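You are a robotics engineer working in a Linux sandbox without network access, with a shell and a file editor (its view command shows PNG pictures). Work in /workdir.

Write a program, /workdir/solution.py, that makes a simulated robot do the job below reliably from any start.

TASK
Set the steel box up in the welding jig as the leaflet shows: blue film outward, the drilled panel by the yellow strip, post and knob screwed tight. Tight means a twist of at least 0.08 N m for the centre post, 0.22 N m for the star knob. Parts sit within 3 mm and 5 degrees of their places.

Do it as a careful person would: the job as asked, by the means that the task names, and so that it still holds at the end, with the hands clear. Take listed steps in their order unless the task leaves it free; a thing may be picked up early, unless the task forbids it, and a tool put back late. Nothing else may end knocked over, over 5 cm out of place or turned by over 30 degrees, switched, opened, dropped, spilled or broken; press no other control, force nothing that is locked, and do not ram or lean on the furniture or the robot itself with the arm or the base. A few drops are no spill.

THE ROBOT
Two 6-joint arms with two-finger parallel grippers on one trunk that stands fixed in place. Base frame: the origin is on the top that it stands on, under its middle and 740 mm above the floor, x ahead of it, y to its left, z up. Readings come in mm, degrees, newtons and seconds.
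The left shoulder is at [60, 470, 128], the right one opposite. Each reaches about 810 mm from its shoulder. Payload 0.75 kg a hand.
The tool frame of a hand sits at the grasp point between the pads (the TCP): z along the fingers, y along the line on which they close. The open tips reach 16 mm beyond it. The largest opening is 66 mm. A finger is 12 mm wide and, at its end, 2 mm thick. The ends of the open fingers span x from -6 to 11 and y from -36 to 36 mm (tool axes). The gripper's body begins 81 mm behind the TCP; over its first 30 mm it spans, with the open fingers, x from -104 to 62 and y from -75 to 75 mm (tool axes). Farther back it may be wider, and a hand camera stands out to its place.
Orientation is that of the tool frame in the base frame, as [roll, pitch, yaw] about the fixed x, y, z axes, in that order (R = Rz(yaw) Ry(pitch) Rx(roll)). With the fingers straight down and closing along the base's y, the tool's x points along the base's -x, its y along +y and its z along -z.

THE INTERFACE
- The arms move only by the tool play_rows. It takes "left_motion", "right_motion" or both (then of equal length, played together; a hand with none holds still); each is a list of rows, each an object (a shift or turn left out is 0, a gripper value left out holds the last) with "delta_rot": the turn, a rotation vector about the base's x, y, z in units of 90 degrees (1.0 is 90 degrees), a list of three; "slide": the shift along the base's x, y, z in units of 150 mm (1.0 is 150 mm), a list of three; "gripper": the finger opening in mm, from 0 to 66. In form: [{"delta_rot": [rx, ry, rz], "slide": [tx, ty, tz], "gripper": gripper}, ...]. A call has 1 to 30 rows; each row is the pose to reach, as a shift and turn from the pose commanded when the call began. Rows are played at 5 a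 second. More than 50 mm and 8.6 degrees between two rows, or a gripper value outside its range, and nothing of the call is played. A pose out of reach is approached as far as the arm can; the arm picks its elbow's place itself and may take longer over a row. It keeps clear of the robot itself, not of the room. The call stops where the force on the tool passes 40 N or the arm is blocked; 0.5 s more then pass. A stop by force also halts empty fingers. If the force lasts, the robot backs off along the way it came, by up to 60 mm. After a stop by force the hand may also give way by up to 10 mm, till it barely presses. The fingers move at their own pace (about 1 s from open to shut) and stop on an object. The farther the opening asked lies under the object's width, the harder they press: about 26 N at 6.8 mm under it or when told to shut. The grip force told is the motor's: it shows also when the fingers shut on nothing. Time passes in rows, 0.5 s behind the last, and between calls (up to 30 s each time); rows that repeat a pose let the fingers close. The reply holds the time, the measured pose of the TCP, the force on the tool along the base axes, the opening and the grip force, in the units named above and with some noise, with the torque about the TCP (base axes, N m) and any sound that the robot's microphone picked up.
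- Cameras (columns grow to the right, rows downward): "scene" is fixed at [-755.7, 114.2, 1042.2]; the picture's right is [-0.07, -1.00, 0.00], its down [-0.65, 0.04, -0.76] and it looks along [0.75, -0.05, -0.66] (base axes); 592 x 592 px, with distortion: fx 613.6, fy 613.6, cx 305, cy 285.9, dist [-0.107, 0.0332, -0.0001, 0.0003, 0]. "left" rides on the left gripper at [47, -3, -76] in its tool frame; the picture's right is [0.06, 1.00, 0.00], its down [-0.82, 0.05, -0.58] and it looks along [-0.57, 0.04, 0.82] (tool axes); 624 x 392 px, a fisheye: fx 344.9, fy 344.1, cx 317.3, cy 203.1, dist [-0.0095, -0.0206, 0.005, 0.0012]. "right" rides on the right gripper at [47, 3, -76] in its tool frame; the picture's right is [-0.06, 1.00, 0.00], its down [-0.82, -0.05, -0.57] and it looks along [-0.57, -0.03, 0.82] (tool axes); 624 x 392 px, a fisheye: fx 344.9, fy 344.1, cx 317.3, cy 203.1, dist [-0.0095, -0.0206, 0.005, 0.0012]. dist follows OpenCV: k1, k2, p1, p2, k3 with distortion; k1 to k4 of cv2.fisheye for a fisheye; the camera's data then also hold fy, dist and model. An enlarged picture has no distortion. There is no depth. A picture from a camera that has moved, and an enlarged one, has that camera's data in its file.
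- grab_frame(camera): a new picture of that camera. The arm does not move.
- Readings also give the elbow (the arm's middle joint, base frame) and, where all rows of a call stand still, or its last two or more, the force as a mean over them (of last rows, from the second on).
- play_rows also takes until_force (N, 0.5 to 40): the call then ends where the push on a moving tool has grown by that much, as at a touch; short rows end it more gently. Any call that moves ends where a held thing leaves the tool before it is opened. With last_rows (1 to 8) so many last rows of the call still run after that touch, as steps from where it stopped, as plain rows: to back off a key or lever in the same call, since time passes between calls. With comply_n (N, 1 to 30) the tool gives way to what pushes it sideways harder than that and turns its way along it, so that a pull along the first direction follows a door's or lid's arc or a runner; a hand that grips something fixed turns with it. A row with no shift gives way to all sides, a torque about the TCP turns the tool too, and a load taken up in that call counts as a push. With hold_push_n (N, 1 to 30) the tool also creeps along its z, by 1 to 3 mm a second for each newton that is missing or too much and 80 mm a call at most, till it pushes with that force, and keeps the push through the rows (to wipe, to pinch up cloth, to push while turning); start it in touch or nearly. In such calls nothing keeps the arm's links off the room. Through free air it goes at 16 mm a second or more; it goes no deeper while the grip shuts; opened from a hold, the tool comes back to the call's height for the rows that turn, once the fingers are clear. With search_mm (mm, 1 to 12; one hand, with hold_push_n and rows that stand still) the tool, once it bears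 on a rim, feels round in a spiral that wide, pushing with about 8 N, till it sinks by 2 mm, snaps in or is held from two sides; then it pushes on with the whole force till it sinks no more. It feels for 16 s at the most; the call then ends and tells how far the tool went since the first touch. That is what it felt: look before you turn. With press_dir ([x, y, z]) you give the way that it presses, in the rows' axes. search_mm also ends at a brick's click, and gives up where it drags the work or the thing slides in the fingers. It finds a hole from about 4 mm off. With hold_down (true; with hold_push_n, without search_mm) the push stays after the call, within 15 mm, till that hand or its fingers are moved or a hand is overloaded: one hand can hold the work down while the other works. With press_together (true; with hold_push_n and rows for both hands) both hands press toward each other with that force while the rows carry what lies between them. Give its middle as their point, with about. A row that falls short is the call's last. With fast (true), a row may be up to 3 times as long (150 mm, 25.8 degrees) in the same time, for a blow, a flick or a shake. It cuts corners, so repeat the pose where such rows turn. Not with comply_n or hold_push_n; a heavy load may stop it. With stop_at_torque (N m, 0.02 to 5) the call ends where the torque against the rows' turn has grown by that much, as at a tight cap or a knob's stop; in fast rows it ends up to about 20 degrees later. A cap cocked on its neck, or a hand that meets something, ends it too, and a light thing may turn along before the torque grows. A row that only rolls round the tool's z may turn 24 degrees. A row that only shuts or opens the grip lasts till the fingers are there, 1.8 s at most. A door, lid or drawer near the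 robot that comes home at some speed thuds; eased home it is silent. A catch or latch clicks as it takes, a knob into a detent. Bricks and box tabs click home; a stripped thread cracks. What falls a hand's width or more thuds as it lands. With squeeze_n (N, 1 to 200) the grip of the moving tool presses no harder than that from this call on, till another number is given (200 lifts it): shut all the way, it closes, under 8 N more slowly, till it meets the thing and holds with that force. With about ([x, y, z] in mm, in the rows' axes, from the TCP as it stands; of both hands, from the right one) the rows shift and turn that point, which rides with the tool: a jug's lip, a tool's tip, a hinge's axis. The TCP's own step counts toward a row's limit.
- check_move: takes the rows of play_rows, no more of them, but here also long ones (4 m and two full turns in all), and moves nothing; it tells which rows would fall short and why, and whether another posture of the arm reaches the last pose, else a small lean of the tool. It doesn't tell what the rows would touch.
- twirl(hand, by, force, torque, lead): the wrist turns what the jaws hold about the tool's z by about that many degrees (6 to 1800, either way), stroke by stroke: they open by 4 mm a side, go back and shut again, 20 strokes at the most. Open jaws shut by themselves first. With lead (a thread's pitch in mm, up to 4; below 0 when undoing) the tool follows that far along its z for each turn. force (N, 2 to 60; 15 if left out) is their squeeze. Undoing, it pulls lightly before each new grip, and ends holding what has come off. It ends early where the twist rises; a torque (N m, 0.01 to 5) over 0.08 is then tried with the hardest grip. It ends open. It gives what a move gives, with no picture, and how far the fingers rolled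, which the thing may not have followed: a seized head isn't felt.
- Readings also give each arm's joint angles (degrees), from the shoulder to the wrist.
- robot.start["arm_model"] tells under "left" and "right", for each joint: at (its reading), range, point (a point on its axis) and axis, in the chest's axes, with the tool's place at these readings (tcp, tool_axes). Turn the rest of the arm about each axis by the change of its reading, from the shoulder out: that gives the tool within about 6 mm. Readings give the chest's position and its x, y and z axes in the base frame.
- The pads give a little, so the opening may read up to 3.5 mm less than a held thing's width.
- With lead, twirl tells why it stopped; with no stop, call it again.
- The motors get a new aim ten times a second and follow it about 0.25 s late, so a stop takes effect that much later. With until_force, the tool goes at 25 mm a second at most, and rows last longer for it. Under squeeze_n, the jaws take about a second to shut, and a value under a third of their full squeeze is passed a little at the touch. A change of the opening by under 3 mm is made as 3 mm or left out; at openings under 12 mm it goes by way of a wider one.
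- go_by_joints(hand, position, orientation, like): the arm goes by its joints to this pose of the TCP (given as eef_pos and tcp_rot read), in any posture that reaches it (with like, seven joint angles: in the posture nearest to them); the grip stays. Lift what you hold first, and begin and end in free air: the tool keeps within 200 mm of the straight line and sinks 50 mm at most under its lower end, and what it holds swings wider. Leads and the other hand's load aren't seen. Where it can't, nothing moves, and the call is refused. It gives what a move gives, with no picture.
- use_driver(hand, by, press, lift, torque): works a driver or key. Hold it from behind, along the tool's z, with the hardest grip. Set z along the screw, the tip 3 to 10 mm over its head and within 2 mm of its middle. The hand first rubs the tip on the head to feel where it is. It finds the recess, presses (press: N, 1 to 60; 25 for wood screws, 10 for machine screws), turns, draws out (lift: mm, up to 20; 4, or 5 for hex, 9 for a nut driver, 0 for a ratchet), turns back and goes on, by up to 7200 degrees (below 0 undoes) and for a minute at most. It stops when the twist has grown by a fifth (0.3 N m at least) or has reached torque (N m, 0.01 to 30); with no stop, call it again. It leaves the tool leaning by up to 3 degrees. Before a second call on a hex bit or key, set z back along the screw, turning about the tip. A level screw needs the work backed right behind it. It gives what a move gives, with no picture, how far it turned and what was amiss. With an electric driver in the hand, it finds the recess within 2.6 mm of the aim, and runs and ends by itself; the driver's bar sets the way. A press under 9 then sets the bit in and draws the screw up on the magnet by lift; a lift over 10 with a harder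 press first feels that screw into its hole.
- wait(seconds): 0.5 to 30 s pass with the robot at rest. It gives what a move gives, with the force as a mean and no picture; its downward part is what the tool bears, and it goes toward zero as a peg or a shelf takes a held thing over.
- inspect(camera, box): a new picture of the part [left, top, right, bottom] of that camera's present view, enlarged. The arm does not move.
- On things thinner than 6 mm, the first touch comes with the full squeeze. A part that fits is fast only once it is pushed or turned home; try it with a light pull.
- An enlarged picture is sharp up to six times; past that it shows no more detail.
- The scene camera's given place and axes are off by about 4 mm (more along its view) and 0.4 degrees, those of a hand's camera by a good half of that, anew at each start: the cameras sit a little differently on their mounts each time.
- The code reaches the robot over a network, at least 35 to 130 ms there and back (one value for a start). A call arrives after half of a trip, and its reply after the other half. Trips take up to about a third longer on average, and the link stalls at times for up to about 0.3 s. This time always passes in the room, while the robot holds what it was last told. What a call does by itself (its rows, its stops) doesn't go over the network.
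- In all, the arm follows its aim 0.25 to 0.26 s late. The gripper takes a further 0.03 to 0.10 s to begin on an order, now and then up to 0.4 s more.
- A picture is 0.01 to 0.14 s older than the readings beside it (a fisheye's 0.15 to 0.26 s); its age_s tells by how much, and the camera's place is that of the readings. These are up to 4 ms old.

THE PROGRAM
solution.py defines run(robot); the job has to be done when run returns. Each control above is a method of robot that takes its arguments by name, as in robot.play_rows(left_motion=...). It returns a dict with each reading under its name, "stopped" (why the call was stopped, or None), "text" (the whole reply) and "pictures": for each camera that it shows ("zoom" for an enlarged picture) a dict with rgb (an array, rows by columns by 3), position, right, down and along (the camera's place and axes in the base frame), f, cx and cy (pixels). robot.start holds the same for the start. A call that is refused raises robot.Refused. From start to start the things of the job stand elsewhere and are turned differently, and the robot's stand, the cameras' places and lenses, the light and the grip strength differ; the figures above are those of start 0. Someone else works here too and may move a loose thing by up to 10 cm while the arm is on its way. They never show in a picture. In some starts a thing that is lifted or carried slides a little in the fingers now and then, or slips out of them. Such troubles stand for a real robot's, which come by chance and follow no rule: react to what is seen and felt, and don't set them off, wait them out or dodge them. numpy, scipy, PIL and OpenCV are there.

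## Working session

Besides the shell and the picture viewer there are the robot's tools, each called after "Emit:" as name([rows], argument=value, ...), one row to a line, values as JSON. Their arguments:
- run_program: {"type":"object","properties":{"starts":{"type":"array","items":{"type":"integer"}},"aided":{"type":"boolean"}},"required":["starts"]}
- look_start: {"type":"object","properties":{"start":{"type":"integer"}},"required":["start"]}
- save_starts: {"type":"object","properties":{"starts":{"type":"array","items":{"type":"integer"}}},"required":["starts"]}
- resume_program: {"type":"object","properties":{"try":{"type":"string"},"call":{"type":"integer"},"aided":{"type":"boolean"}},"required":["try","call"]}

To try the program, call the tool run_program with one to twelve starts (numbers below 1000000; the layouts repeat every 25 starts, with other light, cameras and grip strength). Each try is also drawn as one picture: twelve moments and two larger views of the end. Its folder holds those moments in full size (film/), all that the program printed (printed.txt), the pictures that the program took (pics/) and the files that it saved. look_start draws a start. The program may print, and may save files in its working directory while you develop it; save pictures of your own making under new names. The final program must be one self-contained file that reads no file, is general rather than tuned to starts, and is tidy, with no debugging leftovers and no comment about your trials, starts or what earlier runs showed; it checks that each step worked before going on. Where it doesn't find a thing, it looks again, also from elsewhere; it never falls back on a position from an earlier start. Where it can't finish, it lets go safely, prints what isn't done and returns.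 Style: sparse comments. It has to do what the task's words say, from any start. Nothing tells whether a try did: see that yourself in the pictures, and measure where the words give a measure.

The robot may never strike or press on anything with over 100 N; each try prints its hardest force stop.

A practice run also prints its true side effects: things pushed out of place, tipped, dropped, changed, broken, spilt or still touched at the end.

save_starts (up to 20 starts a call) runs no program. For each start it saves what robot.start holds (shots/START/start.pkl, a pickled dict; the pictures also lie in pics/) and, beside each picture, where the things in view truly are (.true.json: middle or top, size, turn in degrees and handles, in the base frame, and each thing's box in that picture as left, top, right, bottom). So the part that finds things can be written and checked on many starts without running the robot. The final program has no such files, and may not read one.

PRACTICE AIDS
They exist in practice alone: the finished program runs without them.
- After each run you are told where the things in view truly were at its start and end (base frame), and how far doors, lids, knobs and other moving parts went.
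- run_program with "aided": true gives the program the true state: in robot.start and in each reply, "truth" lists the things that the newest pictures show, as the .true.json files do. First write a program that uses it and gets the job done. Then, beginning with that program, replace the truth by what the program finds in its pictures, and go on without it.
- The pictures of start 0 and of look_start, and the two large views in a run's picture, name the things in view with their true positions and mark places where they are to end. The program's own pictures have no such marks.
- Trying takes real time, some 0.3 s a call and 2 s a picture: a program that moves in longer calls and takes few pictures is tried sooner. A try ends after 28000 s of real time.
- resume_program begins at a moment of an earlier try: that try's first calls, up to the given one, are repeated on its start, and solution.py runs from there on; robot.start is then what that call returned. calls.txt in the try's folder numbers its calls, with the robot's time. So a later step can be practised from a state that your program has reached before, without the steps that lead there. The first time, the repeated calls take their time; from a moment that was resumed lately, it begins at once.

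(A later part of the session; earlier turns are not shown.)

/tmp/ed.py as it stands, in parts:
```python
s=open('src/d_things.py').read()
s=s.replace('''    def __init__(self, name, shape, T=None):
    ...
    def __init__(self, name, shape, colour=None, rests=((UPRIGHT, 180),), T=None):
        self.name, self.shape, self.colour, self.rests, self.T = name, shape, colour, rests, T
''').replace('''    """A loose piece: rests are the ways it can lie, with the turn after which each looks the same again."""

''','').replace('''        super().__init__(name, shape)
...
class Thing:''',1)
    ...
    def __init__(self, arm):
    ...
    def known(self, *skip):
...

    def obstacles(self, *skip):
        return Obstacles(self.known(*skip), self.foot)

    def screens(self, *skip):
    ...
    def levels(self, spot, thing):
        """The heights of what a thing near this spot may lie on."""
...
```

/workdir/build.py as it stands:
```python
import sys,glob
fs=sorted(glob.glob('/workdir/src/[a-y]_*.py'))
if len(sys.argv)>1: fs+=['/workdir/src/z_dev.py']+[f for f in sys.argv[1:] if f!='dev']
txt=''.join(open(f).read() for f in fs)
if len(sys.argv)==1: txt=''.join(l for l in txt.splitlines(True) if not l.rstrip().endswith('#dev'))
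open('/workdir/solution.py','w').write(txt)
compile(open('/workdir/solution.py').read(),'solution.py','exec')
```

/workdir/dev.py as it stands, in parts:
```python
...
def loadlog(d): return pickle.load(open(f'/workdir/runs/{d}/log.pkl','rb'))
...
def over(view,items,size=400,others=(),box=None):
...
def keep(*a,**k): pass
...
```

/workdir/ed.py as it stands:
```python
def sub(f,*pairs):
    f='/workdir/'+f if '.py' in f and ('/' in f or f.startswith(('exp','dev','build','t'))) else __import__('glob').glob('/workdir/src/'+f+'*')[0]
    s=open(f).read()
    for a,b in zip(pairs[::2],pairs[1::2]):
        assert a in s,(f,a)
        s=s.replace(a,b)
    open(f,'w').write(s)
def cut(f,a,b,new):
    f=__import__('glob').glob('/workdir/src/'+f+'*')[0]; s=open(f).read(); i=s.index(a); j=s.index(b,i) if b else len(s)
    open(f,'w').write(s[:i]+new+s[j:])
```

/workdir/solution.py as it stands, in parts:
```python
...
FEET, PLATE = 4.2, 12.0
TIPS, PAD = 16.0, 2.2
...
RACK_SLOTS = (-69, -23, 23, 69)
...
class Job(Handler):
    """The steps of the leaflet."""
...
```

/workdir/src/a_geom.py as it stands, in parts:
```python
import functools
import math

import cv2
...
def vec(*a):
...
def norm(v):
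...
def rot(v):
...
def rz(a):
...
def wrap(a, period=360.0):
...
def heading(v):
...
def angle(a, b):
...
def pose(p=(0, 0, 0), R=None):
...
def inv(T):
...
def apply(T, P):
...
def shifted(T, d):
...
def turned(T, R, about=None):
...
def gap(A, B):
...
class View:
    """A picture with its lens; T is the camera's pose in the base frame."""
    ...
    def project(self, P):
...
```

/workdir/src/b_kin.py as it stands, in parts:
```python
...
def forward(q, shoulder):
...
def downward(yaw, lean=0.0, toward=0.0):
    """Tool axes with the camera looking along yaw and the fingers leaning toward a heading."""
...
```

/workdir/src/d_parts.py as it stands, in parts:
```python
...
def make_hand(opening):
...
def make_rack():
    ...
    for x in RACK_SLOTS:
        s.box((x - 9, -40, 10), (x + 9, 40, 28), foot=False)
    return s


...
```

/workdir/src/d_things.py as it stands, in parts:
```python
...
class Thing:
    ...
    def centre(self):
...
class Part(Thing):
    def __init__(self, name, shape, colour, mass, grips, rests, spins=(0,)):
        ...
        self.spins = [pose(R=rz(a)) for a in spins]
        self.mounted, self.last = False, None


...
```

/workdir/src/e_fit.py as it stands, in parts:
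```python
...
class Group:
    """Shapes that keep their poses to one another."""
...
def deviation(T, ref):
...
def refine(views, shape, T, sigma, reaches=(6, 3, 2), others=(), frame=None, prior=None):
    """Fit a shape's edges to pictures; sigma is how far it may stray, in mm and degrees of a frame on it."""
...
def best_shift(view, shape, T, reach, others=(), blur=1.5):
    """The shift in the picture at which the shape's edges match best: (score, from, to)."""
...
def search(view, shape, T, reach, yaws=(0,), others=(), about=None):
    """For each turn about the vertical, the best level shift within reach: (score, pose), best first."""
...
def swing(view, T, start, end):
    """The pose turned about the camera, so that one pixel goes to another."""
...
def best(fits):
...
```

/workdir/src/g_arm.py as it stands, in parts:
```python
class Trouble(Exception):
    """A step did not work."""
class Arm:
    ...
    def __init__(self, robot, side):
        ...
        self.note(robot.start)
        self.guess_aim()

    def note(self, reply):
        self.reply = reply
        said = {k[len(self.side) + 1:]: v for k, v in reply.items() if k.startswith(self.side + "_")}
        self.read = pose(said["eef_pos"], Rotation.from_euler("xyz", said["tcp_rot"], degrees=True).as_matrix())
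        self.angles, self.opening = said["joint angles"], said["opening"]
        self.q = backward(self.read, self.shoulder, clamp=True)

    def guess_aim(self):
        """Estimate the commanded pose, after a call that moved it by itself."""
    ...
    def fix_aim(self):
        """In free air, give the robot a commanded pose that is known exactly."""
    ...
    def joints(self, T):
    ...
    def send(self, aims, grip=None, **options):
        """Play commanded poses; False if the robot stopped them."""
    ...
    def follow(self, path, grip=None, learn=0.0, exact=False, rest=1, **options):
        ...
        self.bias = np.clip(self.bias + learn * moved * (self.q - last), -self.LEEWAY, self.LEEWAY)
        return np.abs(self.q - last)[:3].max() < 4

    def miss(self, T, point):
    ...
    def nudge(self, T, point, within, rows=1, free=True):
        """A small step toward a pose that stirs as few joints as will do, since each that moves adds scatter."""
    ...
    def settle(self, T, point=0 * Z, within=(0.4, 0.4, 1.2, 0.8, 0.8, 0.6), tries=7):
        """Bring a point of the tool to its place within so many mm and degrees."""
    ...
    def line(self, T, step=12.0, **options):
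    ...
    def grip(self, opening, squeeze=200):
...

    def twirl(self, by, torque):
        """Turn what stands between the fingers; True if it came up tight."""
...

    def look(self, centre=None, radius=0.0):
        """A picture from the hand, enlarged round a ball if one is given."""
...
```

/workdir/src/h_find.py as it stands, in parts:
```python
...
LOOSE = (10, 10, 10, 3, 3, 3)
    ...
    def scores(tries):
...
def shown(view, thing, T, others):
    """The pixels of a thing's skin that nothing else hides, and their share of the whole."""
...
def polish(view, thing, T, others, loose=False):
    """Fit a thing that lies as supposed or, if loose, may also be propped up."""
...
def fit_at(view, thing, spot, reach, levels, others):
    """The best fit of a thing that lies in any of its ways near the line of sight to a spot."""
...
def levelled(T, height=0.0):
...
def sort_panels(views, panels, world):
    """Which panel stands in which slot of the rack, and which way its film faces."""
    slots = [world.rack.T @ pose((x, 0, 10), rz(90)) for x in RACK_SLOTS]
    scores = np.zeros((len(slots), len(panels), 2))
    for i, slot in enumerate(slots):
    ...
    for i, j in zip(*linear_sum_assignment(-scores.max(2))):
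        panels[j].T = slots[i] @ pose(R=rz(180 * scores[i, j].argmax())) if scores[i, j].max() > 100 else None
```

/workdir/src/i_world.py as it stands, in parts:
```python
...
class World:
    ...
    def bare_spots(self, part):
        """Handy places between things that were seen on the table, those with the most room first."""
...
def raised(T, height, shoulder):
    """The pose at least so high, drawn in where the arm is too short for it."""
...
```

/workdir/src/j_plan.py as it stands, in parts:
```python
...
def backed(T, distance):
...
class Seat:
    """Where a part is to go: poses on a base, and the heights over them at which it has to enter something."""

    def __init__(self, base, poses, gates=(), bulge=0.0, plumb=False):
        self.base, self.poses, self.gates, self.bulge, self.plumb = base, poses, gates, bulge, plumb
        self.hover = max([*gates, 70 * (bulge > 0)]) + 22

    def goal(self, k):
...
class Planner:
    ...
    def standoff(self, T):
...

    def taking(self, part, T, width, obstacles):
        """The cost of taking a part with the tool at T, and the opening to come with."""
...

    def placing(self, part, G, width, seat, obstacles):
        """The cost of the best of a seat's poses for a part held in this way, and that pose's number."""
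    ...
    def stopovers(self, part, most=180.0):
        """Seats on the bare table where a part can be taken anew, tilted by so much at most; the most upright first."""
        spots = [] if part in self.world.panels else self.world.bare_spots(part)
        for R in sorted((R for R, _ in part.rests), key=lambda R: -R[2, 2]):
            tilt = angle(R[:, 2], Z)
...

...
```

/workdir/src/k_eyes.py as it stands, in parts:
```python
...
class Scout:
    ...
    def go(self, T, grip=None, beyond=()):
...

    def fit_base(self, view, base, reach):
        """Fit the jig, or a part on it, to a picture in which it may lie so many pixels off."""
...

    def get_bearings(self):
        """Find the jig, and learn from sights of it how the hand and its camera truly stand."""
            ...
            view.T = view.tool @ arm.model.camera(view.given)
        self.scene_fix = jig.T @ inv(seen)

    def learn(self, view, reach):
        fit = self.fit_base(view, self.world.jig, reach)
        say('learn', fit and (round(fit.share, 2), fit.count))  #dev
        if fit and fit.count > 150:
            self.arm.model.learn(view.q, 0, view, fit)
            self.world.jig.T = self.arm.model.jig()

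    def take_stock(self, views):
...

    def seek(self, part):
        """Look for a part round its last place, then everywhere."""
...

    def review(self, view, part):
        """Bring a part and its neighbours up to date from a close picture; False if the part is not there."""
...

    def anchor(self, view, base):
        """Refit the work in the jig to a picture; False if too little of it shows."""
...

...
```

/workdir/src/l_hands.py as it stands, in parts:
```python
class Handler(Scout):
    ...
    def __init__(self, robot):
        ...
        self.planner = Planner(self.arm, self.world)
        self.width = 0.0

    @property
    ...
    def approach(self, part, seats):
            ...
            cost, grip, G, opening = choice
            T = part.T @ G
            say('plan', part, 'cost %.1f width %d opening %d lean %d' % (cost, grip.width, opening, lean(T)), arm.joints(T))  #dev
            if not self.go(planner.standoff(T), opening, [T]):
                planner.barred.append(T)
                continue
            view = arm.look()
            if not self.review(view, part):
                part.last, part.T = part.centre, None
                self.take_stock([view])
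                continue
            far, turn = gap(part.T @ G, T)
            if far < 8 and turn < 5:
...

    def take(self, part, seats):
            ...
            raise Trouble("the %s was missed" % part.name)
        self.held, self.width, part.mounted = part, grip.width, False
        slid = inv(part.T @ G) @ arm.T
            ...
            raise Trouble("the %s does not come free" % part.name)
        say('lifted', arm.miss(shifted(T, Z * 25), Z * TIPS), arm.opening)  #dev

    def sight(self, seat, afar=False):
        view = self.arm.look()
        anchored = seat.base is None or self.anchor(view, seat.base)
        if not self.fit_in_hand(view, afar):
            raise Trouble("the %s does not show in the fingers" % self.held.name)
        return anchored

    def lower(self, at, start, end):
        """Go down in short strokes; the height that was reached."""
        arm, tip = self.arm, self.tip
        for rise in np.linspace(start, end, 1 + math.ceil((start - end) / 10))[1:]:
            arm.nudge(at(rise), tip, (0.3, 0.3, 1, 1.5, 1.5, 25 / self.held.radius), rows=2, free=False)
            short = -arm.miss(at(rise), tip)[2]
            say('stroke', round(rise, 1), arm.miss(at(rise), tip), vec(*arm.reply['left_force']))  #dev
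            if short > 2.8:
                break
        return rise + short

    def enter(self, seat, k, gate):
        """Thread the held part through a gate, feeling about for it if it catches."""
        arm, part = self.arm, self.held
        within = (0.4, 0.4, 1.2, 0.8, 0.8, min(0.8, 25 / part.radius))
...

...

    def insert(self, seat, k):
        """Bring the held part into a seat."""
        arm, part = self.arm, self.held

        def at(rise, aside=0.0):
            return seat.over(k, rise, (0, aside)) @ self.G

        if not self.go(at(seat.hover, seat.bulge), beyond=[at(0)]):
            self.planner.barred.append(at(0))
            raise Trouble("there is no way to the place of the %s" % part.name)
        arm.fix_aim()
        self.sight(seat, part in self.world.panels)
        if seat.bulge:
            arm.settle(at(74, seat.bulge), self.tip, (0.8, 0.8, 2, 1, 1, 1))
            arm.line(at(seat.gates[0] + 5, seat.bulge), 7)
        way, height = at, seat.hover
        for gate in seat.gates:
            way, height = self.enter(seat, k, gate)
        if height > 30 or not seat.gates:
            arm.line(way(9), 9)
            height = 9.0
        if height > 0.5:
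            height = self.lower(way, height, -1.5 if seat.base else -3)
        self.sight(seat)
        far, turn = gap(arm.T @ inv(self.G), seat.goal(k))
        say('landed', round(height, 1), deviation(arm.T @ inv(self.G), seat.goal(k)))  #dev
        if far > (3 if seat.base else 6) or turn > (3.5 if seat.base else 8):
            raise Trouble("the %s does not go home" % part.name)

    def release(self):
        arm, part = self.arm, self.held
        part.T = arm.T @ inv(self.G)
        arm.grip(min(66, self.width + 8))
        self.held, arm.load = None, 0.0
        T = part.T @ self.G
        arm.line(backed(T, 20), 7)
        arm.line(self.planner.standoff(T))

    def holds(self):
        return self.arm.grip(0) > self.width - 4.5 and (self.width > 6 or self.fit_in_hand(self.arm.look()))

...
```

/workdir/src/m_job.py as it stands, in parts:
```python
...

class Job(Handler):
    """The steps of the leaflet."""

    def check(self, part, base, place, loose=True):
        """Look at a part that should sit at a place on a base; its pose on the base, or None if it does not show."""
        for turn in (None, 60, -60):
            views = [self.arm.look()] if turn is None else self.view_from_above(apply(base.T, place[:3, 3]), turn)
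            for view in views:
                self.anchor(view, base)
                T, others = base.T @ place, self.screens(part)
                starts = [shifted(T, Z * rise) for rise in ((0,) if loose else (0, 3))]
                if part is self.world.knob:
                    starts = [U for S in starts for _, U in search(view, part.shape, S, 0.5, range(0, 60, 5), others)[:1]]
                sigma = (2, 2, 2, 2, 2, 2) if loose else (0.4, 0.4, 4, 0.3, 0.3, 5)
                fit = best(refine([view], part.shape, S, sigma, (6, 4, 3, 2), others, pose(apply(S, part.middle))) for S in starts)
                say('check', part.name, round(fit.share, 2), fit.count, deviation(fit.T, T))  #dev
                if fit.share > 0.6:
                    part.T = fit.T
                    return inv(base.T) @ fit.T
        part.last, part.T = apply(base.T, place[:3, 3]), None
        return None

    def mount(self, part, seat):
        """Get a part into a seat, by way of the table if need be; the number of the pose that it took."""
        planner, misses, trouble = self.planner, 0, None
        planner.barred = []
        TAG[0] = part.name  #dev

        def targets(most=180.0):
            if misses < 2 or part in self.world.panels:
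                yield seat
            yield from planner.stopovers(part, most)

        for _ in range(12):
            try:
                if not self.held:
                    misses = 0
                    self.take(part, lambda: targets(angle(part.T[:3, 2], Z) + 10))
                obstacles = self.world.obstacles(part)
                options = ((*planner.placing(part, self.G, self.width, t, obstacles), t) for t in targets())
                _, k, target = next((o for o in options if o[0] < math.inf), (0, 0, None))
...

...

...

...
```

View /tmp/a.png

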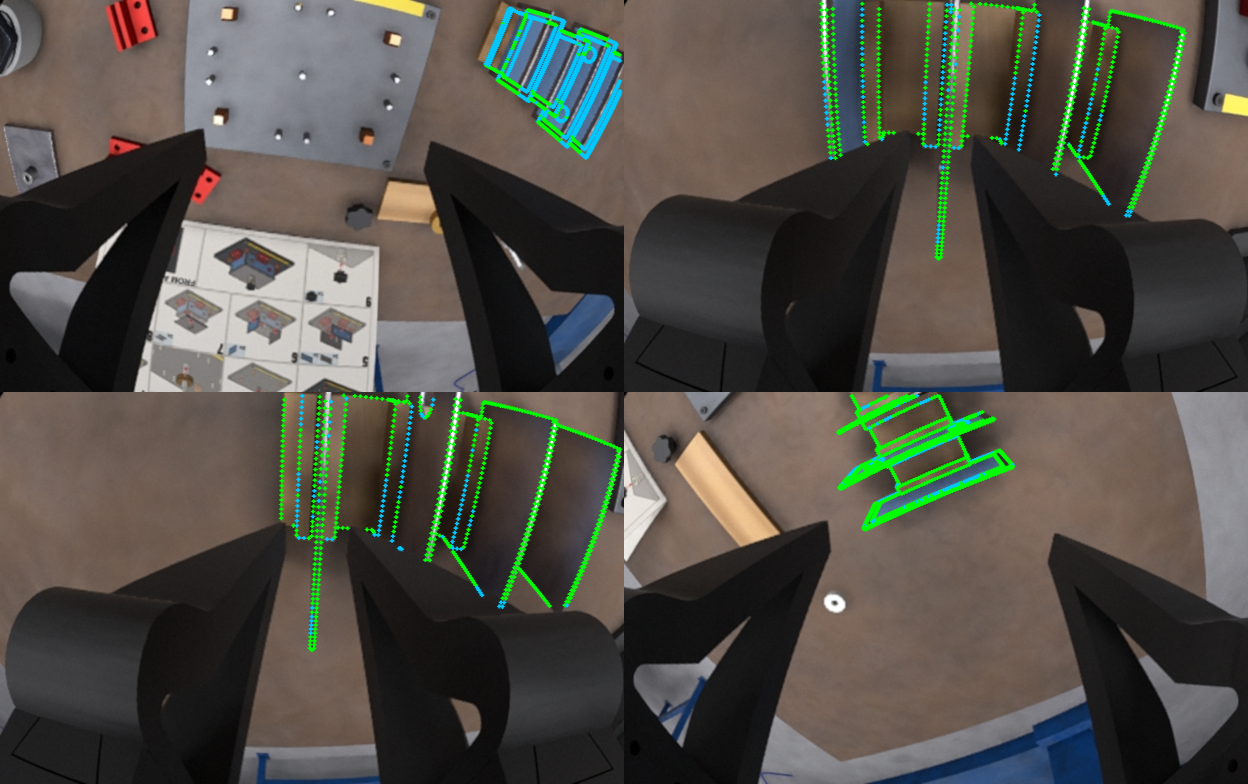

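```bash
cd /workdir && grep -h -E "twirl|TIGHT|check centre" runs/024_start*/say.txt | cut -c1-200; python3 - <<'E'
from dev import *
for d in ('024_start0','024_start1','024_start2'):
    L=loadlog(d)
    for e in L['log']:
        if e['kind']=='move' and 'rolled' in e['text']: print(d,e['t'],' | '.join(l for l in e['text'].splitlines() if not l.startswith(('right','chest','left_j','left_e','left_t','t:'))))
E
tail -30 runs/024_start2/printed.txt | cut -c1-250
```

```text
111 v22 check centre post 0.72 155 [0.3 0.4 1.7 -0.1 0.6 -0.0]
120 v22 before twirl [([315.0, 251.0, 78.0], -135.0, 0)]
170 v22 twirl False 720.00 6 25.00 [0.8 -0.5 1.6 -0.4 -0.6]
173 v23 check centre post 0.71 152 [0.2 -0.3 2.8 0.2 -0.3 -0.0]
173 v23 after twirl [([315.0, 251.0, 76.0], -134.0, 0)]
181 v23 before twirl [([315.0, 251.0, 76.0], -134.0, 0)]
235 v23 twirl True 397.00 5 66.00 [-1.1 -0.6 1.8 -0.4 -0.7]
239 v24 check centre post 0.83 167 [-0.1 0.1 -0.7 -0.3 -0.1 -0.0]
239 v24 after twirl [([315.0, 251.0, 74.0], -135.0, 0)]
247 v24 before twirl [([315.0, 251.0, 74.0], -135.0, 0)]
333 v24 twirl True 362.00 7 66.00 [-4.4 3.9 6.8 0.1 -1.3]
337 v25 check centre post 0.79 170 [0.1 -0.4 1.6 0.1 -0.3 0.0]
337 v25 after twirl [([315.0, 251.0, 74.0], -133.0, 0)]
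337 v25 TIGHT centre post
120 v23 check centre post 0.96 44 [0.3 -0.0 1.5 -0.0 -0.2 0.0]
128 v23 before twirl [([315.0, 251.0, 78.0], 93.0, 0)]
188 v23 twirl False 690.00 9 25.10 [-2.9 3.8 1.6 0.4 0.1]
192 v24 check centre post 0.93 200 [-0.1 0.0 1.6 -0.2 0.0 -0.0]
192 v24 after twirl [([315.0, 251.0, 75.0], 47.0, 0)]
203 v24 before twirl [([315.0, 251.0, 75.0], 47.0, 0)]
230 v24 twirl True 294.00 4 24.70 [-2.9 0.4 0.2 -0.3 -0.4]
233 v25 check centre post 0.89 193 [-0.2 0.0 0.9 -0.2 -0.1 0.0]
233 v25 after twirl [([315.0, 251.0, 74.0], 104.0, 0)]
246 v25 before twirl [([315.0, 251.0, 74.0], 104.0, 0)]
279 v25 twirl True 239.00 4 44.80 [-1.9 0.2 1.7 -0.4 -1.3]
282 v26 check centre post 0.92 183 [-0.2 -0.1 -0.0 -0.1 -0.1 0.0]
282 v26 after twirl [([315.0, 251.0, 74.0], 95.0, 0)]
282 v26 TIGHT centre post
024_start0 169.7 left_force: [1.7, -1.0, 1.2] | left_mean force: [1.0, -1.55, -0.39] | left_moment: [0.05, 0.04, 0.0] | left_opening: 25.0 | left_grip_force: 0.0 | fingers rolled: 720.0 | strokes: 6
024_start0 235.1 left_force: [-0.5, 1.9, 0.1] | left_mean force: [-0.43, 0.55, -0.39] | left_moment: [0.0, -0.05, -0.07] | left_opening: 66.0 | left_grip_force: 0.1 | fingers rolled: 397.0 | strokes: 5 | stopped: the twist at the wrist rose to the torque asked for
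024_start0 333.4 left_force: [0.7, 0.1, 0.3] | left_mean force: [-0.1, -0.34, 0.08] | left_moment: [0.0, 0.02, -0.05] | left_opening: 66.0 | left_grip_force: 0.0 | fingers rolled: 362.0 | strokes: 7 | stopped: the twist at the wrist rose to the torque asked for
024_start2 188.3 left_force: [0.1, -0.9, 0.0] | left_mean force: [0.56, -0.36, 0.8] | left_moment: [0.01, 0.04, -0.02] | left_opening: 25.1 | left_grip_force: 0.0 | fingers rolled: 690.0 | strokes: 9
024_start2 229.6 left_force: [-0.1, 0.2, -0.4] | left_mean force: [-0.01, 0.25, -0.07] | left_moment: [-0.01, 0.03, 0.0] | left_opening: 24.7 | left_grip_force: 0.0 | fingers rolled: 294.0 | strokes: 4 | stopped: the twist at the wrist rose to the torque asked for
024_start2 278.6 left_force: [-1.3, 0.4, 0.3] | left_mean force: [0.09, 0.26, -0.27] | left_moment: [-0.06, 0.01, -0.02] | left_opening: 44.8 | left_grip_force: 0.1 | fingers rolled: 239.0 | strokes: 4 | stopped: the twist at the wrist rose to the torque asked for
282 v26 TIGHT centre post
320 v28 TROUBLE the purge ring does not come free
327 v28 TROUBLE the arm was stopped on its way
329 v28 TROUBLE the arm was stopped on its way
330 v28 TROUBLE the arm was stopped on its way
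332 v28 TROUBLE the arm was stopped on its way
333 v28 TROUBLE the arm was stopped on its way
335 v28 TROUBLE the arm was stopped on its way
336 v28 TROUBLE the arm was stopped on its way
338 v28 TROUBLE the arm was stopped on its way
339 v28 TROUBLE the arm was stopped on its way
407 v36 MOUNTED purge ring
454 v42 MOUNTED slotted block
501 v47 MOUNTED slotted block
508 v48 TROUBLE the arm was stopped
551 v53 MOUNTED slotted block
595 v58 MOUNTED slotted block
620 v65 TROUBLE the drilled panel is not where it was seen
646 v69 TROUBLE the drilled panel does not show in the fingers
667 v74 TROUBLE the drilled panel does not go home
671 v75 TROUBLE there is no way to the place of the drilled panel
674 v76 TROUBLE the drilled panel cannot be set down as it is held
676 v77 TROUBLE the drilled panel cannot be set down as it is held
679 v78 TROUBLE there is no way to the place of the drilled panel
682 v79 TROUBLE the drilled panel cannot be set down as it is held
685 v80 TROUBLE the drilled panel cannot be set down as it is held
687 v81 TROUBLE the drilled panel cannot be set down as it is held
689 v82 TROUBLE the drilled panel cannot be set down as it is held
691 v83 TROUBLE the drilled panel cannot be set down as it is held
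Not finished: the drilled panel cannot be set down as it is held
```

```bash
cd /workdir && python3 - <<'E'
from dev import *
L=loadlog('024_start2')
for e in L['log']:
    if e['kind']=='move' and (319<e['t']<331 or 506<e['t']<509): print('%.1f'%e['t'],e['q'].round(1),(e['q']-e['goal']).round(1),e['opening'],' | '.join(l for l in e['text'].splitlines() if not l.startswith(('right','chest','left_','t:'))))
E
python3 - <<'E'
import pickle
s=pickle.load(open('/workdir/shots/0/start.pkl','rb'))
print(s['arm_model']['left']['range'], s['arm_model']['left']['at'])
E
grep -n -i "torque" /workdir/runs/02[0-3]*/printed.txt | head -5
```

```text
320.1 [-28.   44.9  70.   41.3  51.3 -80.9] [-0.  -0.1 -0.2  0.4  0.  -0.4] 4.9 left joints allow a turn about the tool's z of: [250.0, -90.0] | stopped in row 5 (left hand): the held thing left the tool; the commanded pose is now the measured one
321.2 [-28.   44.9  70.   41.3  51.4 -80.9] [-0. -0. -0. -0.  0.  0.] 0.0 left joints allow a turn about the tool's z of: [250.0, -90.0]
322.6 [-29.2  41.6  70.6  41.3  52.9 -81. ] [ 0.  -0.8 -0.7  0.6 -0.2 -0.2] 0.0 left joints allow a turn about the tool's z of: [250.0, -90.0]
324.0 [-29.1  39.   67.3  39.3  56.4 -77.4] [-0.  -0.6 -0.7  0.4  0.  -0.4] 0.0 left joints allow a turn about the tool's z of: [250.0, -90.0]
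327.4 [-15.6  29.6  37.3  -3.4 104.3   1.1] [ 0.6  1.7 -4.7 -1.3  2.2 -0.9] 66.1 left joints allow a turn about the tool's z of: [170.0, -170.0]
328.9 [-15.6  29.3  37.7  -3.2 104.1   1.3] [ 0.6  1.3 -4.4 -1.2  2.  -0.7] 66.1 left joints allow a turn about the tool's z of: [170.0, -170.0]
330.3 [-15.9  29.3  37.   -3.  104.4   1.2] [ 0.3  1.3 -5.  -0.9  2.3 -0.8] 66.1 left joints allow a turn about the tool's z of: [170.0, -170.0]
507.4 [-52.4 -18.9 138.1  -2.3  62.  100.8] [ 0.9 -3.9 -2.4 -0.   5.6  0.5] 66.1 left hand out of reach, approached as far as the arm can: row 1 (row 1: the arm would meet the robot's body; short by 5.0 mm and 0.0 degrees) | left joints allow a turn about the tool's z of: [0.0, 0.0]
508.1 [-52.4 -18.9 138.1  -2.3  62.  100.8] [ 1.  -4.3 -2.6 -0.   6.2  0.6] 66.1 left hand out of reach, approached as far as the arm can: row 1 (row 1: the arm would meet the robot's body; short by 14.0 mm and 1.0 degrees) | left joints allow a turn about the tool's z of: [0.0, 0.0]
[[-175.0, 175.0], [-104.0, 70.0], [0.0, 0.0], [2.0, 178.0], [-175.0, 175.0], [-105.0, 126.0], [-175.0, 175.0]] [30.84, -11.24, 0.0, 88.49, 0.05, 103.9, 30.82]
/workdir/runs/023_start1/printed.txt:7:265 v25 twirl t: 264.7 | left_eef_pos: [313.5, 317.2, 72.7] | left_tcp_rot: [178.5, 0.1, 95.7] | left_force: [-1.3, 0.9, -0.1] | left_mean force: [-1.38, 1.15, -0.51] | left_moment: [-0.02, -0.05, -0.04] | left_opening: 24.7 | left_grip_force: 0.1 | fingers rolled: 653.0 | strokes: 8 | stopped: the twist at the wrist rose to the torque asked for
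/workdir/runs/023_start1/printed.txt:9:320 v26 twirl t: 320.4 | left_eef_pos: [318.2, 316.0, 78.0] | left_tcp_rot: [179.9, 2.2, 152.1] | left_force: [1.0, -0.5, 0.0] | left_mean force: [0.31, -0.49, -0.21] | left_moment: [0.02, 0.05, -0.02] | left_opening: 65.5 | left_grip_force: 0.1 | fingers rolled: 184.0 | strokes: 5 | stopped: the twist at the wrist rose to the torque asked for
```

```bash
cd /workdir && python3 - <<'E'
from ed import *
sub('d_parts','''        s.box((x - 9, -40, 10), (x + 9, 40, 28), foot=False)
''','''        for rib in (x - 6.5, x + 6.5):
            s.box((rib - 4.3, -40, 10), (rib + 4.3, 40, 28), foot=False)
''')
sub('d_things','''        self.name, self.shape, self.colour, self.rests, self.T = name, shape, colour, rests, T
''','''        self.name, self.shape, self.colour, self.rests, self.T = name, shape, colour, rests, T
        self.base, self.last = None, None
''','''        self.mounted, self.last = False, None
''','')
sub('g_arm','''                self.guess_aim()
                if "measured one" in self.reply["text"]:
                    self.aim = self.read
''','''                self.guess_aim()
''','''        return np.abs(self.q - last)[:3].max() < 4
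''','''        return gap(self.read, forward(last, self.shoulder))[0] < 30
''','''        self.angles, self.opening = said["joint angles"], said["opening"]
''','''        self.angles, self.opening = said["joint angles"], said["opening"]
        self.twist = -float(self.read[:3, 2] @ said["moment"])
''')
cut('g_arm','    def twirl(','    def look(','''    def roll(self, to, **options):
        """Turn the last joint alone; False if the robot stopped it."""
        turn = to - self.q[5]
        n = math.ceil(abs(turn) / 8.4)
        self.goal = vec(*self.goal[:5], to)
        return self.send([self.aim @ pose(R=rz(turn * min(1, (i + 1) / n))) for i in range(n + 1)], **options)

    def mean_twist(self, count=3):
        """The torque with which the hand turns what it holds clockwise."""
        twists = []
        for _ in range(count):
            self.note(self.robot.wait(seconds=0.5))
            twists.append(self.twist)
        return float(np.mean(twists))

''')
sub('i_world','''    def obstacles(self''','''    def stack(self, base):
        """The jig or the rack, with the parts in it."""
        return [base] + [p for p in self.parts if p.base is base]

    def move(self, base, T):
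        D = T @ inv(base.T)
        for thing in self.stack(base):
            thing.T = D @ thing.T

    def lose(self, thing):
        for lost in self.stack(thing):
            lost.last, lost.T, lost.base = lost.centre, None, None

    def obstacles(self''')
sub('h_find','''        panels[j].T = slots[i] @ pose(R=rz(180 * scores[i, j].argmax())) if scores[i, j].max() > 100 else None
''','''        if scores[i, j].max() > 100:
            panels[j].T, panels[j].base = slots[i] @ pose(R=rz(180 * scores[i, j].argmax())), world.rack
''','''    slots = [world.rack.T @ pose((x, 0, 10), rz(90)) for x in RACK_SLOTS]
''','''    slots = [world.rack.T @ slot for slot in world.free_slots()]
''')
sub('i_world','''    def obstacles(self''','''    def free_slots(self):
        taken = [apply(inv(self.rack.T), p.centre)[0] for p in self.stack(self.rack)[1:]]
        return [pose((x, 0, 10), rz(90)) for x in RACK_SLOTS if all(abs(x - t) > 20 for t in taken)]

    def obstacles(self''')
cut('k_eyes','    def fit_base(','    def get_bearings','''    def fit_stack(self, view, base, start, sigma, reaches, skip=None):
        """Fit the jig or the rack, together with the parts in it."""
        things = [t for t in self.world.stack(base) if t is not skip]
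        group = Group([(t.shape, inv(base.T) @ t.T) for t in things])
        return refine([view], group, start, sigma, reaches, self.screens(*things))

''')
sub('k_eyes','''        fit = self.fit_base(view, self.world.jig, reach)
        say('learn', fit and (round(fit.share, 2), fit.count))  #dev
        if fit and fit.count > 150:
            self.arm.model.learn(view.q, 0, view, fit)
            self.world.jig.T = self.arm.model.jig()
''','''        """Fit the bare jig to a picture in which it may lie so many pixels off, and correct the arm's model by it."""
        jig, tries = self.world.jig, []
        for yaw in np.arange(-(reach // 20), reach // 20 + 1) * 2.0:
            T = turned(jig.T, rz(yaw))
            score, start, end = best_shift(view, jig.shape, T, reach, self.screens(jig), 2.7)
            tries.append((score, swing(view, T, start, end)))
        fit = best(self.fit_stack(view, jig, T, LOOSE, (6, 6, 4, 3, 2)) for _, T in sorted(tries, key=lambda t: -t[0])[:2])
        say('learn', round(fit.share, 2), fit.count)  #dev
        if fit.share > 0.66 and fit.count > 150:
            self.arm.model.learn(view.q, 0, view, fit)
            jig.T = self.arm.model.jig()
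''','''        self.scene_fix = jig.T @ inv(seen)
''','''        self.scene.T = jig.T @ inv(seen) @ self.scene.T
        self.scene_fix = jig.T @ inv(seen)
''')
cut('k_eyes','    def review(',None,'''    def review_rack(self, view):
        w = self.world
        shifts = ((0, 0), (5, 0), (-5, 0), (0, 6), (0, -6))
        fits = []
        for x, y in shifts:
            if best(fits).share < 0.72:
                fits.append(self.fit_stack(view, w.rack, w.rack.T @ pose((x, y, 0)), (5, 5, 1, 0.2, 0.2, 3), (8, 6, 4, 3, 2)))
        fit = best(fits)
        say('rack', round(fit.share, 2), fit.count, deviation(fit.T, w.rack.T))  #dev
        if fit.share > 0.55:
            w.move(w.rack, fit.T)
        return fit.share > 0.55

    def review(self, view, part):
        """Bring a part and its neighbours up to date from a close picture; False if the part is not there."""
        w = self.world
        if part.base is w.rack and not self.review_rack(view):
            w.lose(w.rack)
            return False
        for thing in [part] + w.known(part, w.trunk, w.jig, w.rack):
            others = self.screens(thing)
            if thing is not part and (thing.base or norm(thing.centre - part.centre) > thing.radius + 130
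                                      or shown(view, thing, thing.T, others)[1] < 0.3):
                continue
            if thing in w.panels:
                fit = refine([view], thing.shape, thing.T, (1.5, 0.7, 0.1, 1, 0.05, 0.7), (6, 4, 3, 2), others)
            else:
                fit = polish(view, thing, thing.T, others, thing in w.parts and thing.propped)
                if thing is part and (fit.share < 0.85 or part in (w.ring, w.washer, w.knob)):
                    fresh = fit_at(view, part, part.centre, 8, w.levels(part.centre, part), others)
                    fit = fresh if fresh.score > fit.score + 0.08 * fit.count else fit
            say('review', thing, round(fit.share, 2), fit.count, deviation(fit.T, thing.T))  #dev
            if fit.share > 0.62:
                thing.T = fit.T if thing in w.parts else levelled(fit.T, fit.T[2, 3])
            elif thing is part:
                w.lose(part)
                return False
        return True

    def anchor(self, view, base, skip=None):
        """Refit the jig or the rack to a picture, which takes up what the arm's model misses in this posture."""
        start = self.arm.model.jig() if base is self.world.jig else base.T
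        fit = self.fit_stack(view, base, start, (0.7, 0.7, 0.7, 0.1, 0.1, 0.2), (5, 4, 3, 2), skip)
        say('anchor', round(fit.share, 2), fit.count, deviation(fit.T, start))  #dev
        if fit.share > 0.6 and fit.count > 80 and gap(fit.T, start)[0] < 3.5:
            self.world.move(base, fit.T)

    def from_afar(self):
        """An enlarged picture of the jig from the fixed camera, if it shows enough of it."""
        jig = self.world.jig
        c = self.scene.project(jig.centre + Z * 45)
        half = 150 * self.scene.f[0] / norm(jig.centre - self.scene.T[:3, 3])
        box = [int(v) for v in (*(c - half), *(c + half))]
        view = View(self.robot.inspect(camera="scene", box=box)["pictures"]["zoom"])
        view.T = self.scene_fix @ view.T
        view.screens = [(make_hand(self.arm.opening), self.arm.T)]
        fit = self.fit_stack(view, jig, jig.T, (3, 3, 3, 0.2, 0.2, 0.2), (8, 6, 4, 3, 2))
        view.T = jig.T @ inv(fit.T) @ view.T
        keep(view, 'afar')  #dev
        say('afar', round(fit.share, 2), fit.count, deviation(fit.T, jig.T))  #dev
        return [view] if fit.share > 0.5 else []

    def fit_in_hand(self, views):
        """Measure how the part sits in the fingers; False if it does not show there."""
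        part, tool = self.held, self.arm.T
        others = self.screens(part)
        # A panel shows the hand's camera little more than its edge.
        sure = 0.15 if part in self.world.panels and len(views) == 1 else 1.0

        def fitted(x, z, turn, reaches):
            T = tool @ pose((x, 0, z + 8), rot(Y * turn)) @ pose(Z * -8) @ inv(self.G)
            return refine(views, part.shape, T, (3 * sure, 0.6, 3 * sure, 1.5, 4 * sure, 1.5), reaches, others, tool)

        fit = fitted(0, 0, 0, (5, 4, 3, 2))
        for tries in (((0, 0, 0),), itertools.product((0, -4, 4), (0, 5), (0, -7, 7, -18, 18))):
            if fit.share < 0.85:
                slid = best(fitted(*t, (16, 11, 7, 4, 3, 2)) for t in tries)
                fit = slid if slid.score > fit.score + 0.15 * slid.count and slid.count > 0.9 * fit.count else fit
        say('in hand', part.name, round(fit.share, 2), fit.count, deviation(fit.T @ self.G, tool))  #dev
        if fit.share > 0.55:
            self.G = inv(fit.T) @ tool
        return fit.share > 0.55
''')
sub('a_geom','import functools\n','import functools\nimport itertools\n')
E
```

```text
(no output)
```

```bash
cd /workdir && python3 - <<'E'
from ed import *
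sub('i_world','''        for lost in self.stack(thing):
            lost.last, lost.T, lost.base = lost.centre, None, None
''','''        thing.last, thing.T, thing.base = thing.centre, None, None
''')
cut('k_eyes','    def fit_stack(','    def get_bearings','''    def fit_stack(self, view, base, start, sigma, reaches):
        """Fit the jig or the rack, together with the parts in it."""
        return refine([view], self.world.group(base), start, sigma, reaches, self.screens(*self.world.stack(base)))

''')
sub('i_world','''    def move(self''','''    def group(self, base):
        return Group([(t.shape, inv(base.T) @ t.T) for t in self.stack(base)])

    def move(self''')
cut('k_eyes','    def seek(','    def review(','''    def views_round(self, point):
        return [view for turn in (0, 80, -80) for view in self.view_from_above(point * (1, 1, 0), turn)]

    def seek(self, part):
        """Look for a part round its last place, then everywhere."""
        if part.last is not None:
            self.take_stock(self.views_round(part.last))
        for turn in (0, 70):
            if part.T is None:
                self.take_stock(self.tour(turn) + self.view_from_above(self.world.jig.centre, turn))
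        if part.T is None:
            raise Trouble("the %s is not to be found" % part.name)

    def follow_rack(self, views, reach, yaws):
        """Find the rack again near its last place; False if it does not show there."""
        w = self.world
        others = self.screens(*w.stack(w.rack))
        fit = best(self.fit_stack(view, w.rack, T, (5, 5, 1, 0.2, 0.2, 3), (8, 6, 4, 3, 2)) for view in views
                   for T in [w.rack.T] + [T for _, T in search(view, w.group(w.rack), w.rack.T, reach, yaws, others)[:2]])
        say('rack', round(fit.share, 2), fit.count, deviation(fit.T, w.rack.T))  #dev
        if fit.share > 0.55:
            w.move(w.rack, fit.T)
        return fit.share > 0.55

''')
sub('k_eyes','''        if part.base is w.rack and not self.review_rack(view):
            w.lose(w.rack)
            return False
''','''        if part.base is w.rack and not self.follow_rack([view], 10, (0,)):
            self.follow_rack(self.views_round(w.rack.centre), 110, range(-30, 31, 3))
            return False
''','''    def anchor(self, view, base, skip=None):''','''    def anchor(self, view, base):''','''(5, 4, 3, 2), skip)''','''(5, 4, 3, 2))''',
'''                w.lose(part)
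                return False
''','''                w.lose(part)
                self.take_stock([view] * (part not in w.panels))
                return False
''')
sub('j_plan','''        spots = [] if part in self.world.panels else self.world.bare_spots(part)
        for R''','''        w = self.world
        if part in w.panels:
            yield Seat(w.rack, [slot @ pose(R=rz(a)) for slot in w.free_slots() for a in (0, 180)], (18,), hover=95)
            return
        spots = w.bare_spots(part)
        for R''','''    def __init__(self, base, poses, gates=(), bulge=0.0, plumb=False):
        self.base, self.poses, self.gates, self.bulge, self.plumb = base, poses, gates, bulge, plumb
        self.hover = max([*gates, 70 * (bulge > 0)]) + 22
''','''    def __init__(self, base, poses, gates=(), hover=None, bulge=0.0, plumb=False):
        self.base, self.poses, self.gates, self.bulge, self.plumb = base, poses, gates, bulge, plumb
        self.hover = hover or max(gates, default=0) + 22
''')
sub('l_hands','''            view = arm.look()
            if not self.review(view, part):
                part.last, part.T = part.centre, None
                self.take_stock([view])
                continue
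''','''            if not self.review(arm.look(), part):
                continue
''','''self.held, self.width, part.mounted = part, grip.width, False''','''self.held, self.width, part.base = part, grip.width, None''')
cut('l_hands','    def sight(','    def enter(','''    def sight(self, seat, afar=False):
        """Measure where the seat is and how the part sits in the fingers."""
        views = [self.arm.look()]
        if seat.base:
            self.anchor(views[0], seat.base)
        if not (afar and self.fit_in_hand(views + self.from_afar()) or self.fit_in_hand(views)) and seat.base:
            raise Trouble("the %s does not show in the fingers" % self.held.name)

    def lower(self, at, start, end):
        """Go down in short strokes; the height that was reached."""
        arm, tip = self.arm, self.tip
        for rise in np.linspace(start, end, 1 + math.ceil((start - end) / 10))[1:]:
            if not arm.nudge(at(rise), tip, (0.3, 0.3, 1, 1, 1, 25 / self.held.radius), rows=2, free=False):
                raise Trouble("the arm was stopped while lowering the %s" % self.held.name)
            short = -arm.miss(at(rise), tip)[2]
            say('stroke', round(rise, 1), arm.miss(at(rise), tip), vec(*arm.reply['left_force']))  #dev
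            if short > 2.8:
                break
        return rise + short

''')
cut('l_hands','    def insert(',None,'''    def insert(self, seat, k):
        """Bring the held part into a seat."""
        arm, part = self.arm, self.held
        afar = part in self.world.panels and seat.base is self.world.jig

        def at(rise, aside=0.0):
            return seat.over(k, rise, (0, aside)) @ self.G

        if not self.go(at(seat.hover, seat.bulge), beyond=[at(0)]):
            self.planner.barred.append(at(0))
            raise Trouble("there is no way to the place of the %s" % part.name)
        arm.fix_aim()
        self.sight(seat, afar)
        if seat.bulge:
            arm.settle(at(74, seat.bulge), self.tip, (0.8, 0.8, 2, 1, 1, 1))
            arm.line(at(seat.gates[0] + 5, seat.bulge), 7)
        way, height = at, seat.hover
        for gate in seat.gates:
            way, height = self.enter(seat, k, gate)
        if height > 30 or not seat.gates:
            arm.line(way(9), 9)
            height = 9.0
        if height > 0.5:
            height = self.lower(way, height, -0.7 if seat.base else -3)
        if seat.base:
            self.sight(seat, afar)
            far, turn = gap(arm.T @ inv(self.G), seat.goal(k))
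            say('landed', round(height, 1), deviation(arm.T @ inv(self.G), seat.goal(k)))  #dev
            if far > 3.5 or turn > 3.5:
                raise Trouble("the %s does not go home" % part.name)

    def release(self):
        arm, part = self.arm, self.held
        part.T = arm.T @ inv(self.G)
        arm.grip(min(66, self.width + 10))
        self.held, arm.load = None, 0.0
        T = part.T @ self.G
        arm.line(backed(T, 20), 7)
        arm.line(self.planner.standoff(T))

    def recover(self):
        """After a mishap, get the hand clear and find out what became of the part in it."""
        arm, part = self.arm, self.held
        if part and arm.grip(0) < max(0.6, self.width - 12):
            part.T = arm.T @ inv(self.G)
            self.world.lose(part)
            self.held, arm.load = None, 0.0
        say('recover', arm.opening, bool(self.held))  #dev
        with contextlib.suppress(Trouble):
            if self.held:
                arm.line(raised(arm.T, self.world.obstacles(part).top(self.held.centre) + arm.T[2, 3] - self.held.centre[2], arm.shoulder), 7)
            elif arm.T[2, 3] < 170:
                arm.line(backed(arm.T, 20), 7)
                arm.line(raised(arm.T, arm.T[2, 3] + 30, arm.shoulder))
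        arm.fix_aim()
        if self.held:
            self.fit_in_hand([arm.look()])
''')
sub('a_geom','import functools\n','import contextlib\nimport functools\n')
E
```

```text
(no output)
```

```bash
cd /workdir && python3 - <<'E'
from ed import *
cut('l_hands','    def recover(',None,'''    def recover(self):
        """After a mishap, get the hand clear and find out what became of the part in it."""
        arm, part = self.arm, self.held
        if part and arm.grip(0) < self.width / 2.5:
            part.T = arm.T @ inv(self.G)
            self.world.lose(part)
            self.held, arm.load = None, 0.0
            arm.grip(min(66, self.width + 10))
        say('recover', arm.opening, bool(self.held))  #dev
        with contextlib.suppress(Trouble):
            if not self.held and arm.T[2, 3] < 170:
                arm.line(backed(arm.T, 20), 7)
            arm.line(raised(arm.T, self.clear if self.held else min(arm.T[2, 3] + 30, 200), arm.shoulder), 7)
        arm.fix_aim()
        if self.held:
            self.fit_in_hand([arm.look()])
''')
sub('l_hands','''        self.width = 0.0
''','''        self.width, self.clear = 0.0, 0.0
''','''        T = arm.T
        if not arm.line(shifted(T, Z * 25), 7):
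''','''        T = arm.T
        self.clear = T[2, 3] + lift
        if not arm.line(shifted(T, Z * lift), 7):
''','''shifted(T, Z * 25), Z * TIPS), arm.opening''','''shifted(T, Z * lift), Z * TIPS), arm.opening''',
'''        T = part.T @ G
        arm.fix_aim()
        arm.line(backed(T, 24)''','''        T = part.T @ G
        lift = self.planner.lift(part)
        arm.fix_aim()
        arm.line(backed(T, 24)''','''        arm.fix_aim()
        self.sight(seat, afar)
''','''        self.clear = arm.T[2, 3]
        arm.fix_aim()
        self.sight(seat, afar)
''')
sub('j_plan','''    def taking(self''','''    def lift(self, part):
        """How far a part has to go straight up to be free; a ring may sit round the post."""
        post = self.world.post
        threaded = post.base and norm((part.centre - post.centre)[:2]) < 8
        return max(25.0, apply(post.T, Z * 125)[2] - part.T[2, 3]) if threaded else 25.0

    def taking(self''')
cut('m_job','class Job(',None,'''class Job(Handler):
    """The steps of the leaflet."""

    def locate(self, part, place, plumb=False):
        """Look at a part that should sit at a place in the jig; its pose in the jig, or None if it does not show."""
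        jig = self.world.jig
        for turn in (None, 60, -60):
            for view in [self.arm.look()] if turn is None else self.view_from_above(apply(jig.T, place[:3, 3]), turn):
                part.T = jig.T @ place
                self.anchor(view, jig)
                T, others = jig.T @ place, self.screens(part)
                starts = [shifted(T, Z * rise) for rise in ((0, 2, 4) if plumb else (0,))]
                if part is self.world.knob:
                    starts = [U for S in starts for _, U in search(view, part.shape, S, 0.5, range(0, 60, 5), others)[:1]]
                sigma = (0.4, 0.4, 4, 0.3, 0.3, 5) if plumb else (1.5, 1.5, 1.5, 1.5, 1.5, 1.5)
                fit = best(refine([view], part.shape, S, sigma, (6, 4, 3, 2), others, pose(apply(S, part.middle))) for S in starts)
                say('check', part.name, round(fit.share, 2), fit.count, deviation(fit.T, T))  #dev
                if fit.share > 0.6 and fit.count > 25:
                    part.T = fit.T
                    return inv(jig.T) @ fit.T
        self.world.lose(part)
        return None

    def sits(self, part, place):
        """Check that a part has come to rest at its place in the jig."""
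        T = self.locate(part, place)
        if T is None or norm(T[:3, 3] - place[:3, 3]) > 2.8 or angle(T[:3, 2], Z) > 4:
            return False
        part.base = self.world.jig
        part.T = part.base.T @ levelled(T, place[2, 3])
        return True

    def mount(self, part, seat):
        """Get a part into a seat, by way of the table if need be; the number of the pose that it took."""
        planner, misses = self.planner, 0
        planner.barred = []
        TAG[0] = part.name  #dev

        def targets(most=180.0):
            yield from [seat] * (misses < 2)
            yield from planner.stopovers(part, most)

        for _ in range(14):
            try:
                if not self.held:
                    misses = 0
                    self.take(part, lambda: targets(angle(part.T[:3, 2], Z) + 10))
                target, k = self.destination(targets())
                self.insert(target, k)
                self.release()
                if target is not seat:
                    part.base = target.base
                elif self.sits(part, seat.poses[k]):
                    say('MOUNTED', part.name, loud=True)  #dev
                    return k
                else: say('TROUBLE not in place', part.name, loud=True)  #dev
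            except Trouble as mishap:
                say('TROUBLE', mishap, loud=True)  #dev
                misses += 1
                self.recover()
        raise Trouble("the %s cannot be brought to its place" % part.name)

    def screw(self, part, level, hold, width, torque):
        """Turn a part down its thread, till the wrist bears a torque and the part sits on its level."""
        arm, jig = self.arm, self.world.jig
        axis = vec(*-arm.model.x[24:26], 0)
        TAG[0] = 'screw'  #dev

        def over(rise, roll):
            T = pose(apply(jig.T, Z * (level + hold + rise)), downward(0))
            return T @ pose(R=rz(roll - arm.joints(T)[5])) @ pose(-axis)

        if not self.go(over(50, -150), min(66, width + 24), [over(0, -150)]):
            raise Trouble("there is no way to the %s" % part.name)
        arm.settle(over(25, -150), axis, (0.8, 0.8, 1.5, 1, 1, 2))
        for _ in range(9):
            roll = -100 + wrap(over(0, -100 ) [0, 0] * 0, 60)
            roll = -150
            arm.settle(over(0, roll), axis, (0.45, 0.45, 1, 0.6, 0.6, 3))
            say('centred', arm.miss(over(0, roll), axis), truth(self, part))  #dev
            idle = arm.mean_twist()
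            arm.grip(0)
            say('held', arm.opening, idle, arm.mean_twist(), arm.miss(over(0, roll), axis))  #dev
            free = arm.roll(roll + 300, stop_at_torque=0.6 * torque)
            say('rolled', free, arm.q[5], arm.twist, arm.mean_twist(), arm.opening, arm.miss(over(0, arm.q[5]), axis), truth(self, part))  #dev
            if not free:
                for _ in range(8):
                    arm.send([arm.aim @ pose(R=rz(2.5))] * 2)
                    say('proof', arm.q[5], arm.twist, arm.mean_twist(), arm.opening, arm.miss(over(0, arm.q[5]), axis), truth(self, part))  #dev
            arm.grip(min(66, width + 14))
            if not free:
                break
            arm.roll(roll)
        arm.line(over(50, arm.q[5]), 9)
        arm.fix_aim()
        part.base = None
        T = self.locate(part, pose(Z * level), True)
        if T is None or T[2, 3] > level + 2:
            raise Trouble("the %s does not go down its thread" % part.name)
        part.T, part.base = jig.T @ levelled(T, level), jig
        say('TIGHT', part.name, loud=True)  #dev

    def assemble(self):
        w = self.world
        jig = w.jig
        TAG[0] = 'calib'  #dev
        self.get_bearings()
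        self.take_stock(self.views)
        say('lost', [p.name for p in w.parts if p.T is None], loud=True)  #dev
        self.mount(w.post, Seat(jig, spun(PLATE + 4), (7,)))
        self.screw(w.post, PLATE, 60, 16, 0.18)
        self.mount(w.ring, Seat(jig, spun(PLATE), (117, 72)))
        free = [block_pose(side) for side in range(4)]
        for block in sorted(w.blocks, key=lambda b: 0 if b.T is None else heading(b.centre - self.arm.shoulder)):
            free.pop(self.mount(block, Seat(jig, free, (16,))))
        self.mount(w.drilled, Seat(jig, [panel_pose(2)], (23,)))
        self.mount(w.plain, Seat(jig, [panel_pose(0)], (23,)))
        free = [panel_pose(1), panel_pose(3)]
        for panel in w.short:
            free.pop(self.mount(panel, Seat(jig, free, (23,), hover=92, bulge=3.5)))
        self.mount(w.cover, Seat(jig, spun(PLATE + 69, 180), (42, 6)))
        self.mount(w.washer, Seat(jig, spun(PLATE + 99), (18,)))
        self.mount(w.knob, Seat(jig, spun(PLATE + 113), (4,), plumb=True))
        self.screw(w.knob, PLATE + 109, 29, 40, 0.38)


def run(robot):
    job = Job(robot)
    try:
        job.assemble()
    except Trouble as trouble:
        print("Not finished:", trouble)
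    except Exception: traceback.print_exc(file=sys.stdout)  #dev
    dump()  #dev
''')
sub('m_job','''            roll = -100 + wrap(over(0, -100 ) [0, 0] * 0, 60)
''','')
sub('l_hands','''    def sight(self''','''    def destination(self, seats):
        """The first of these seats that the held part can be brought to, and the number of its pose."""
        obstacles = self.world.obstacles(self.held)
        for seat in seats:
            cost, k = self.planner.placing(self.held, self.G, self.width, seat, obstacles)
            if cost < math.inf:
                return seat, k
        raise Trouble("the %s cannot be set down as it is held" % self.held.name)

    def sight(self''')
E
python3 build.py dev
```

```text
(no output)
```

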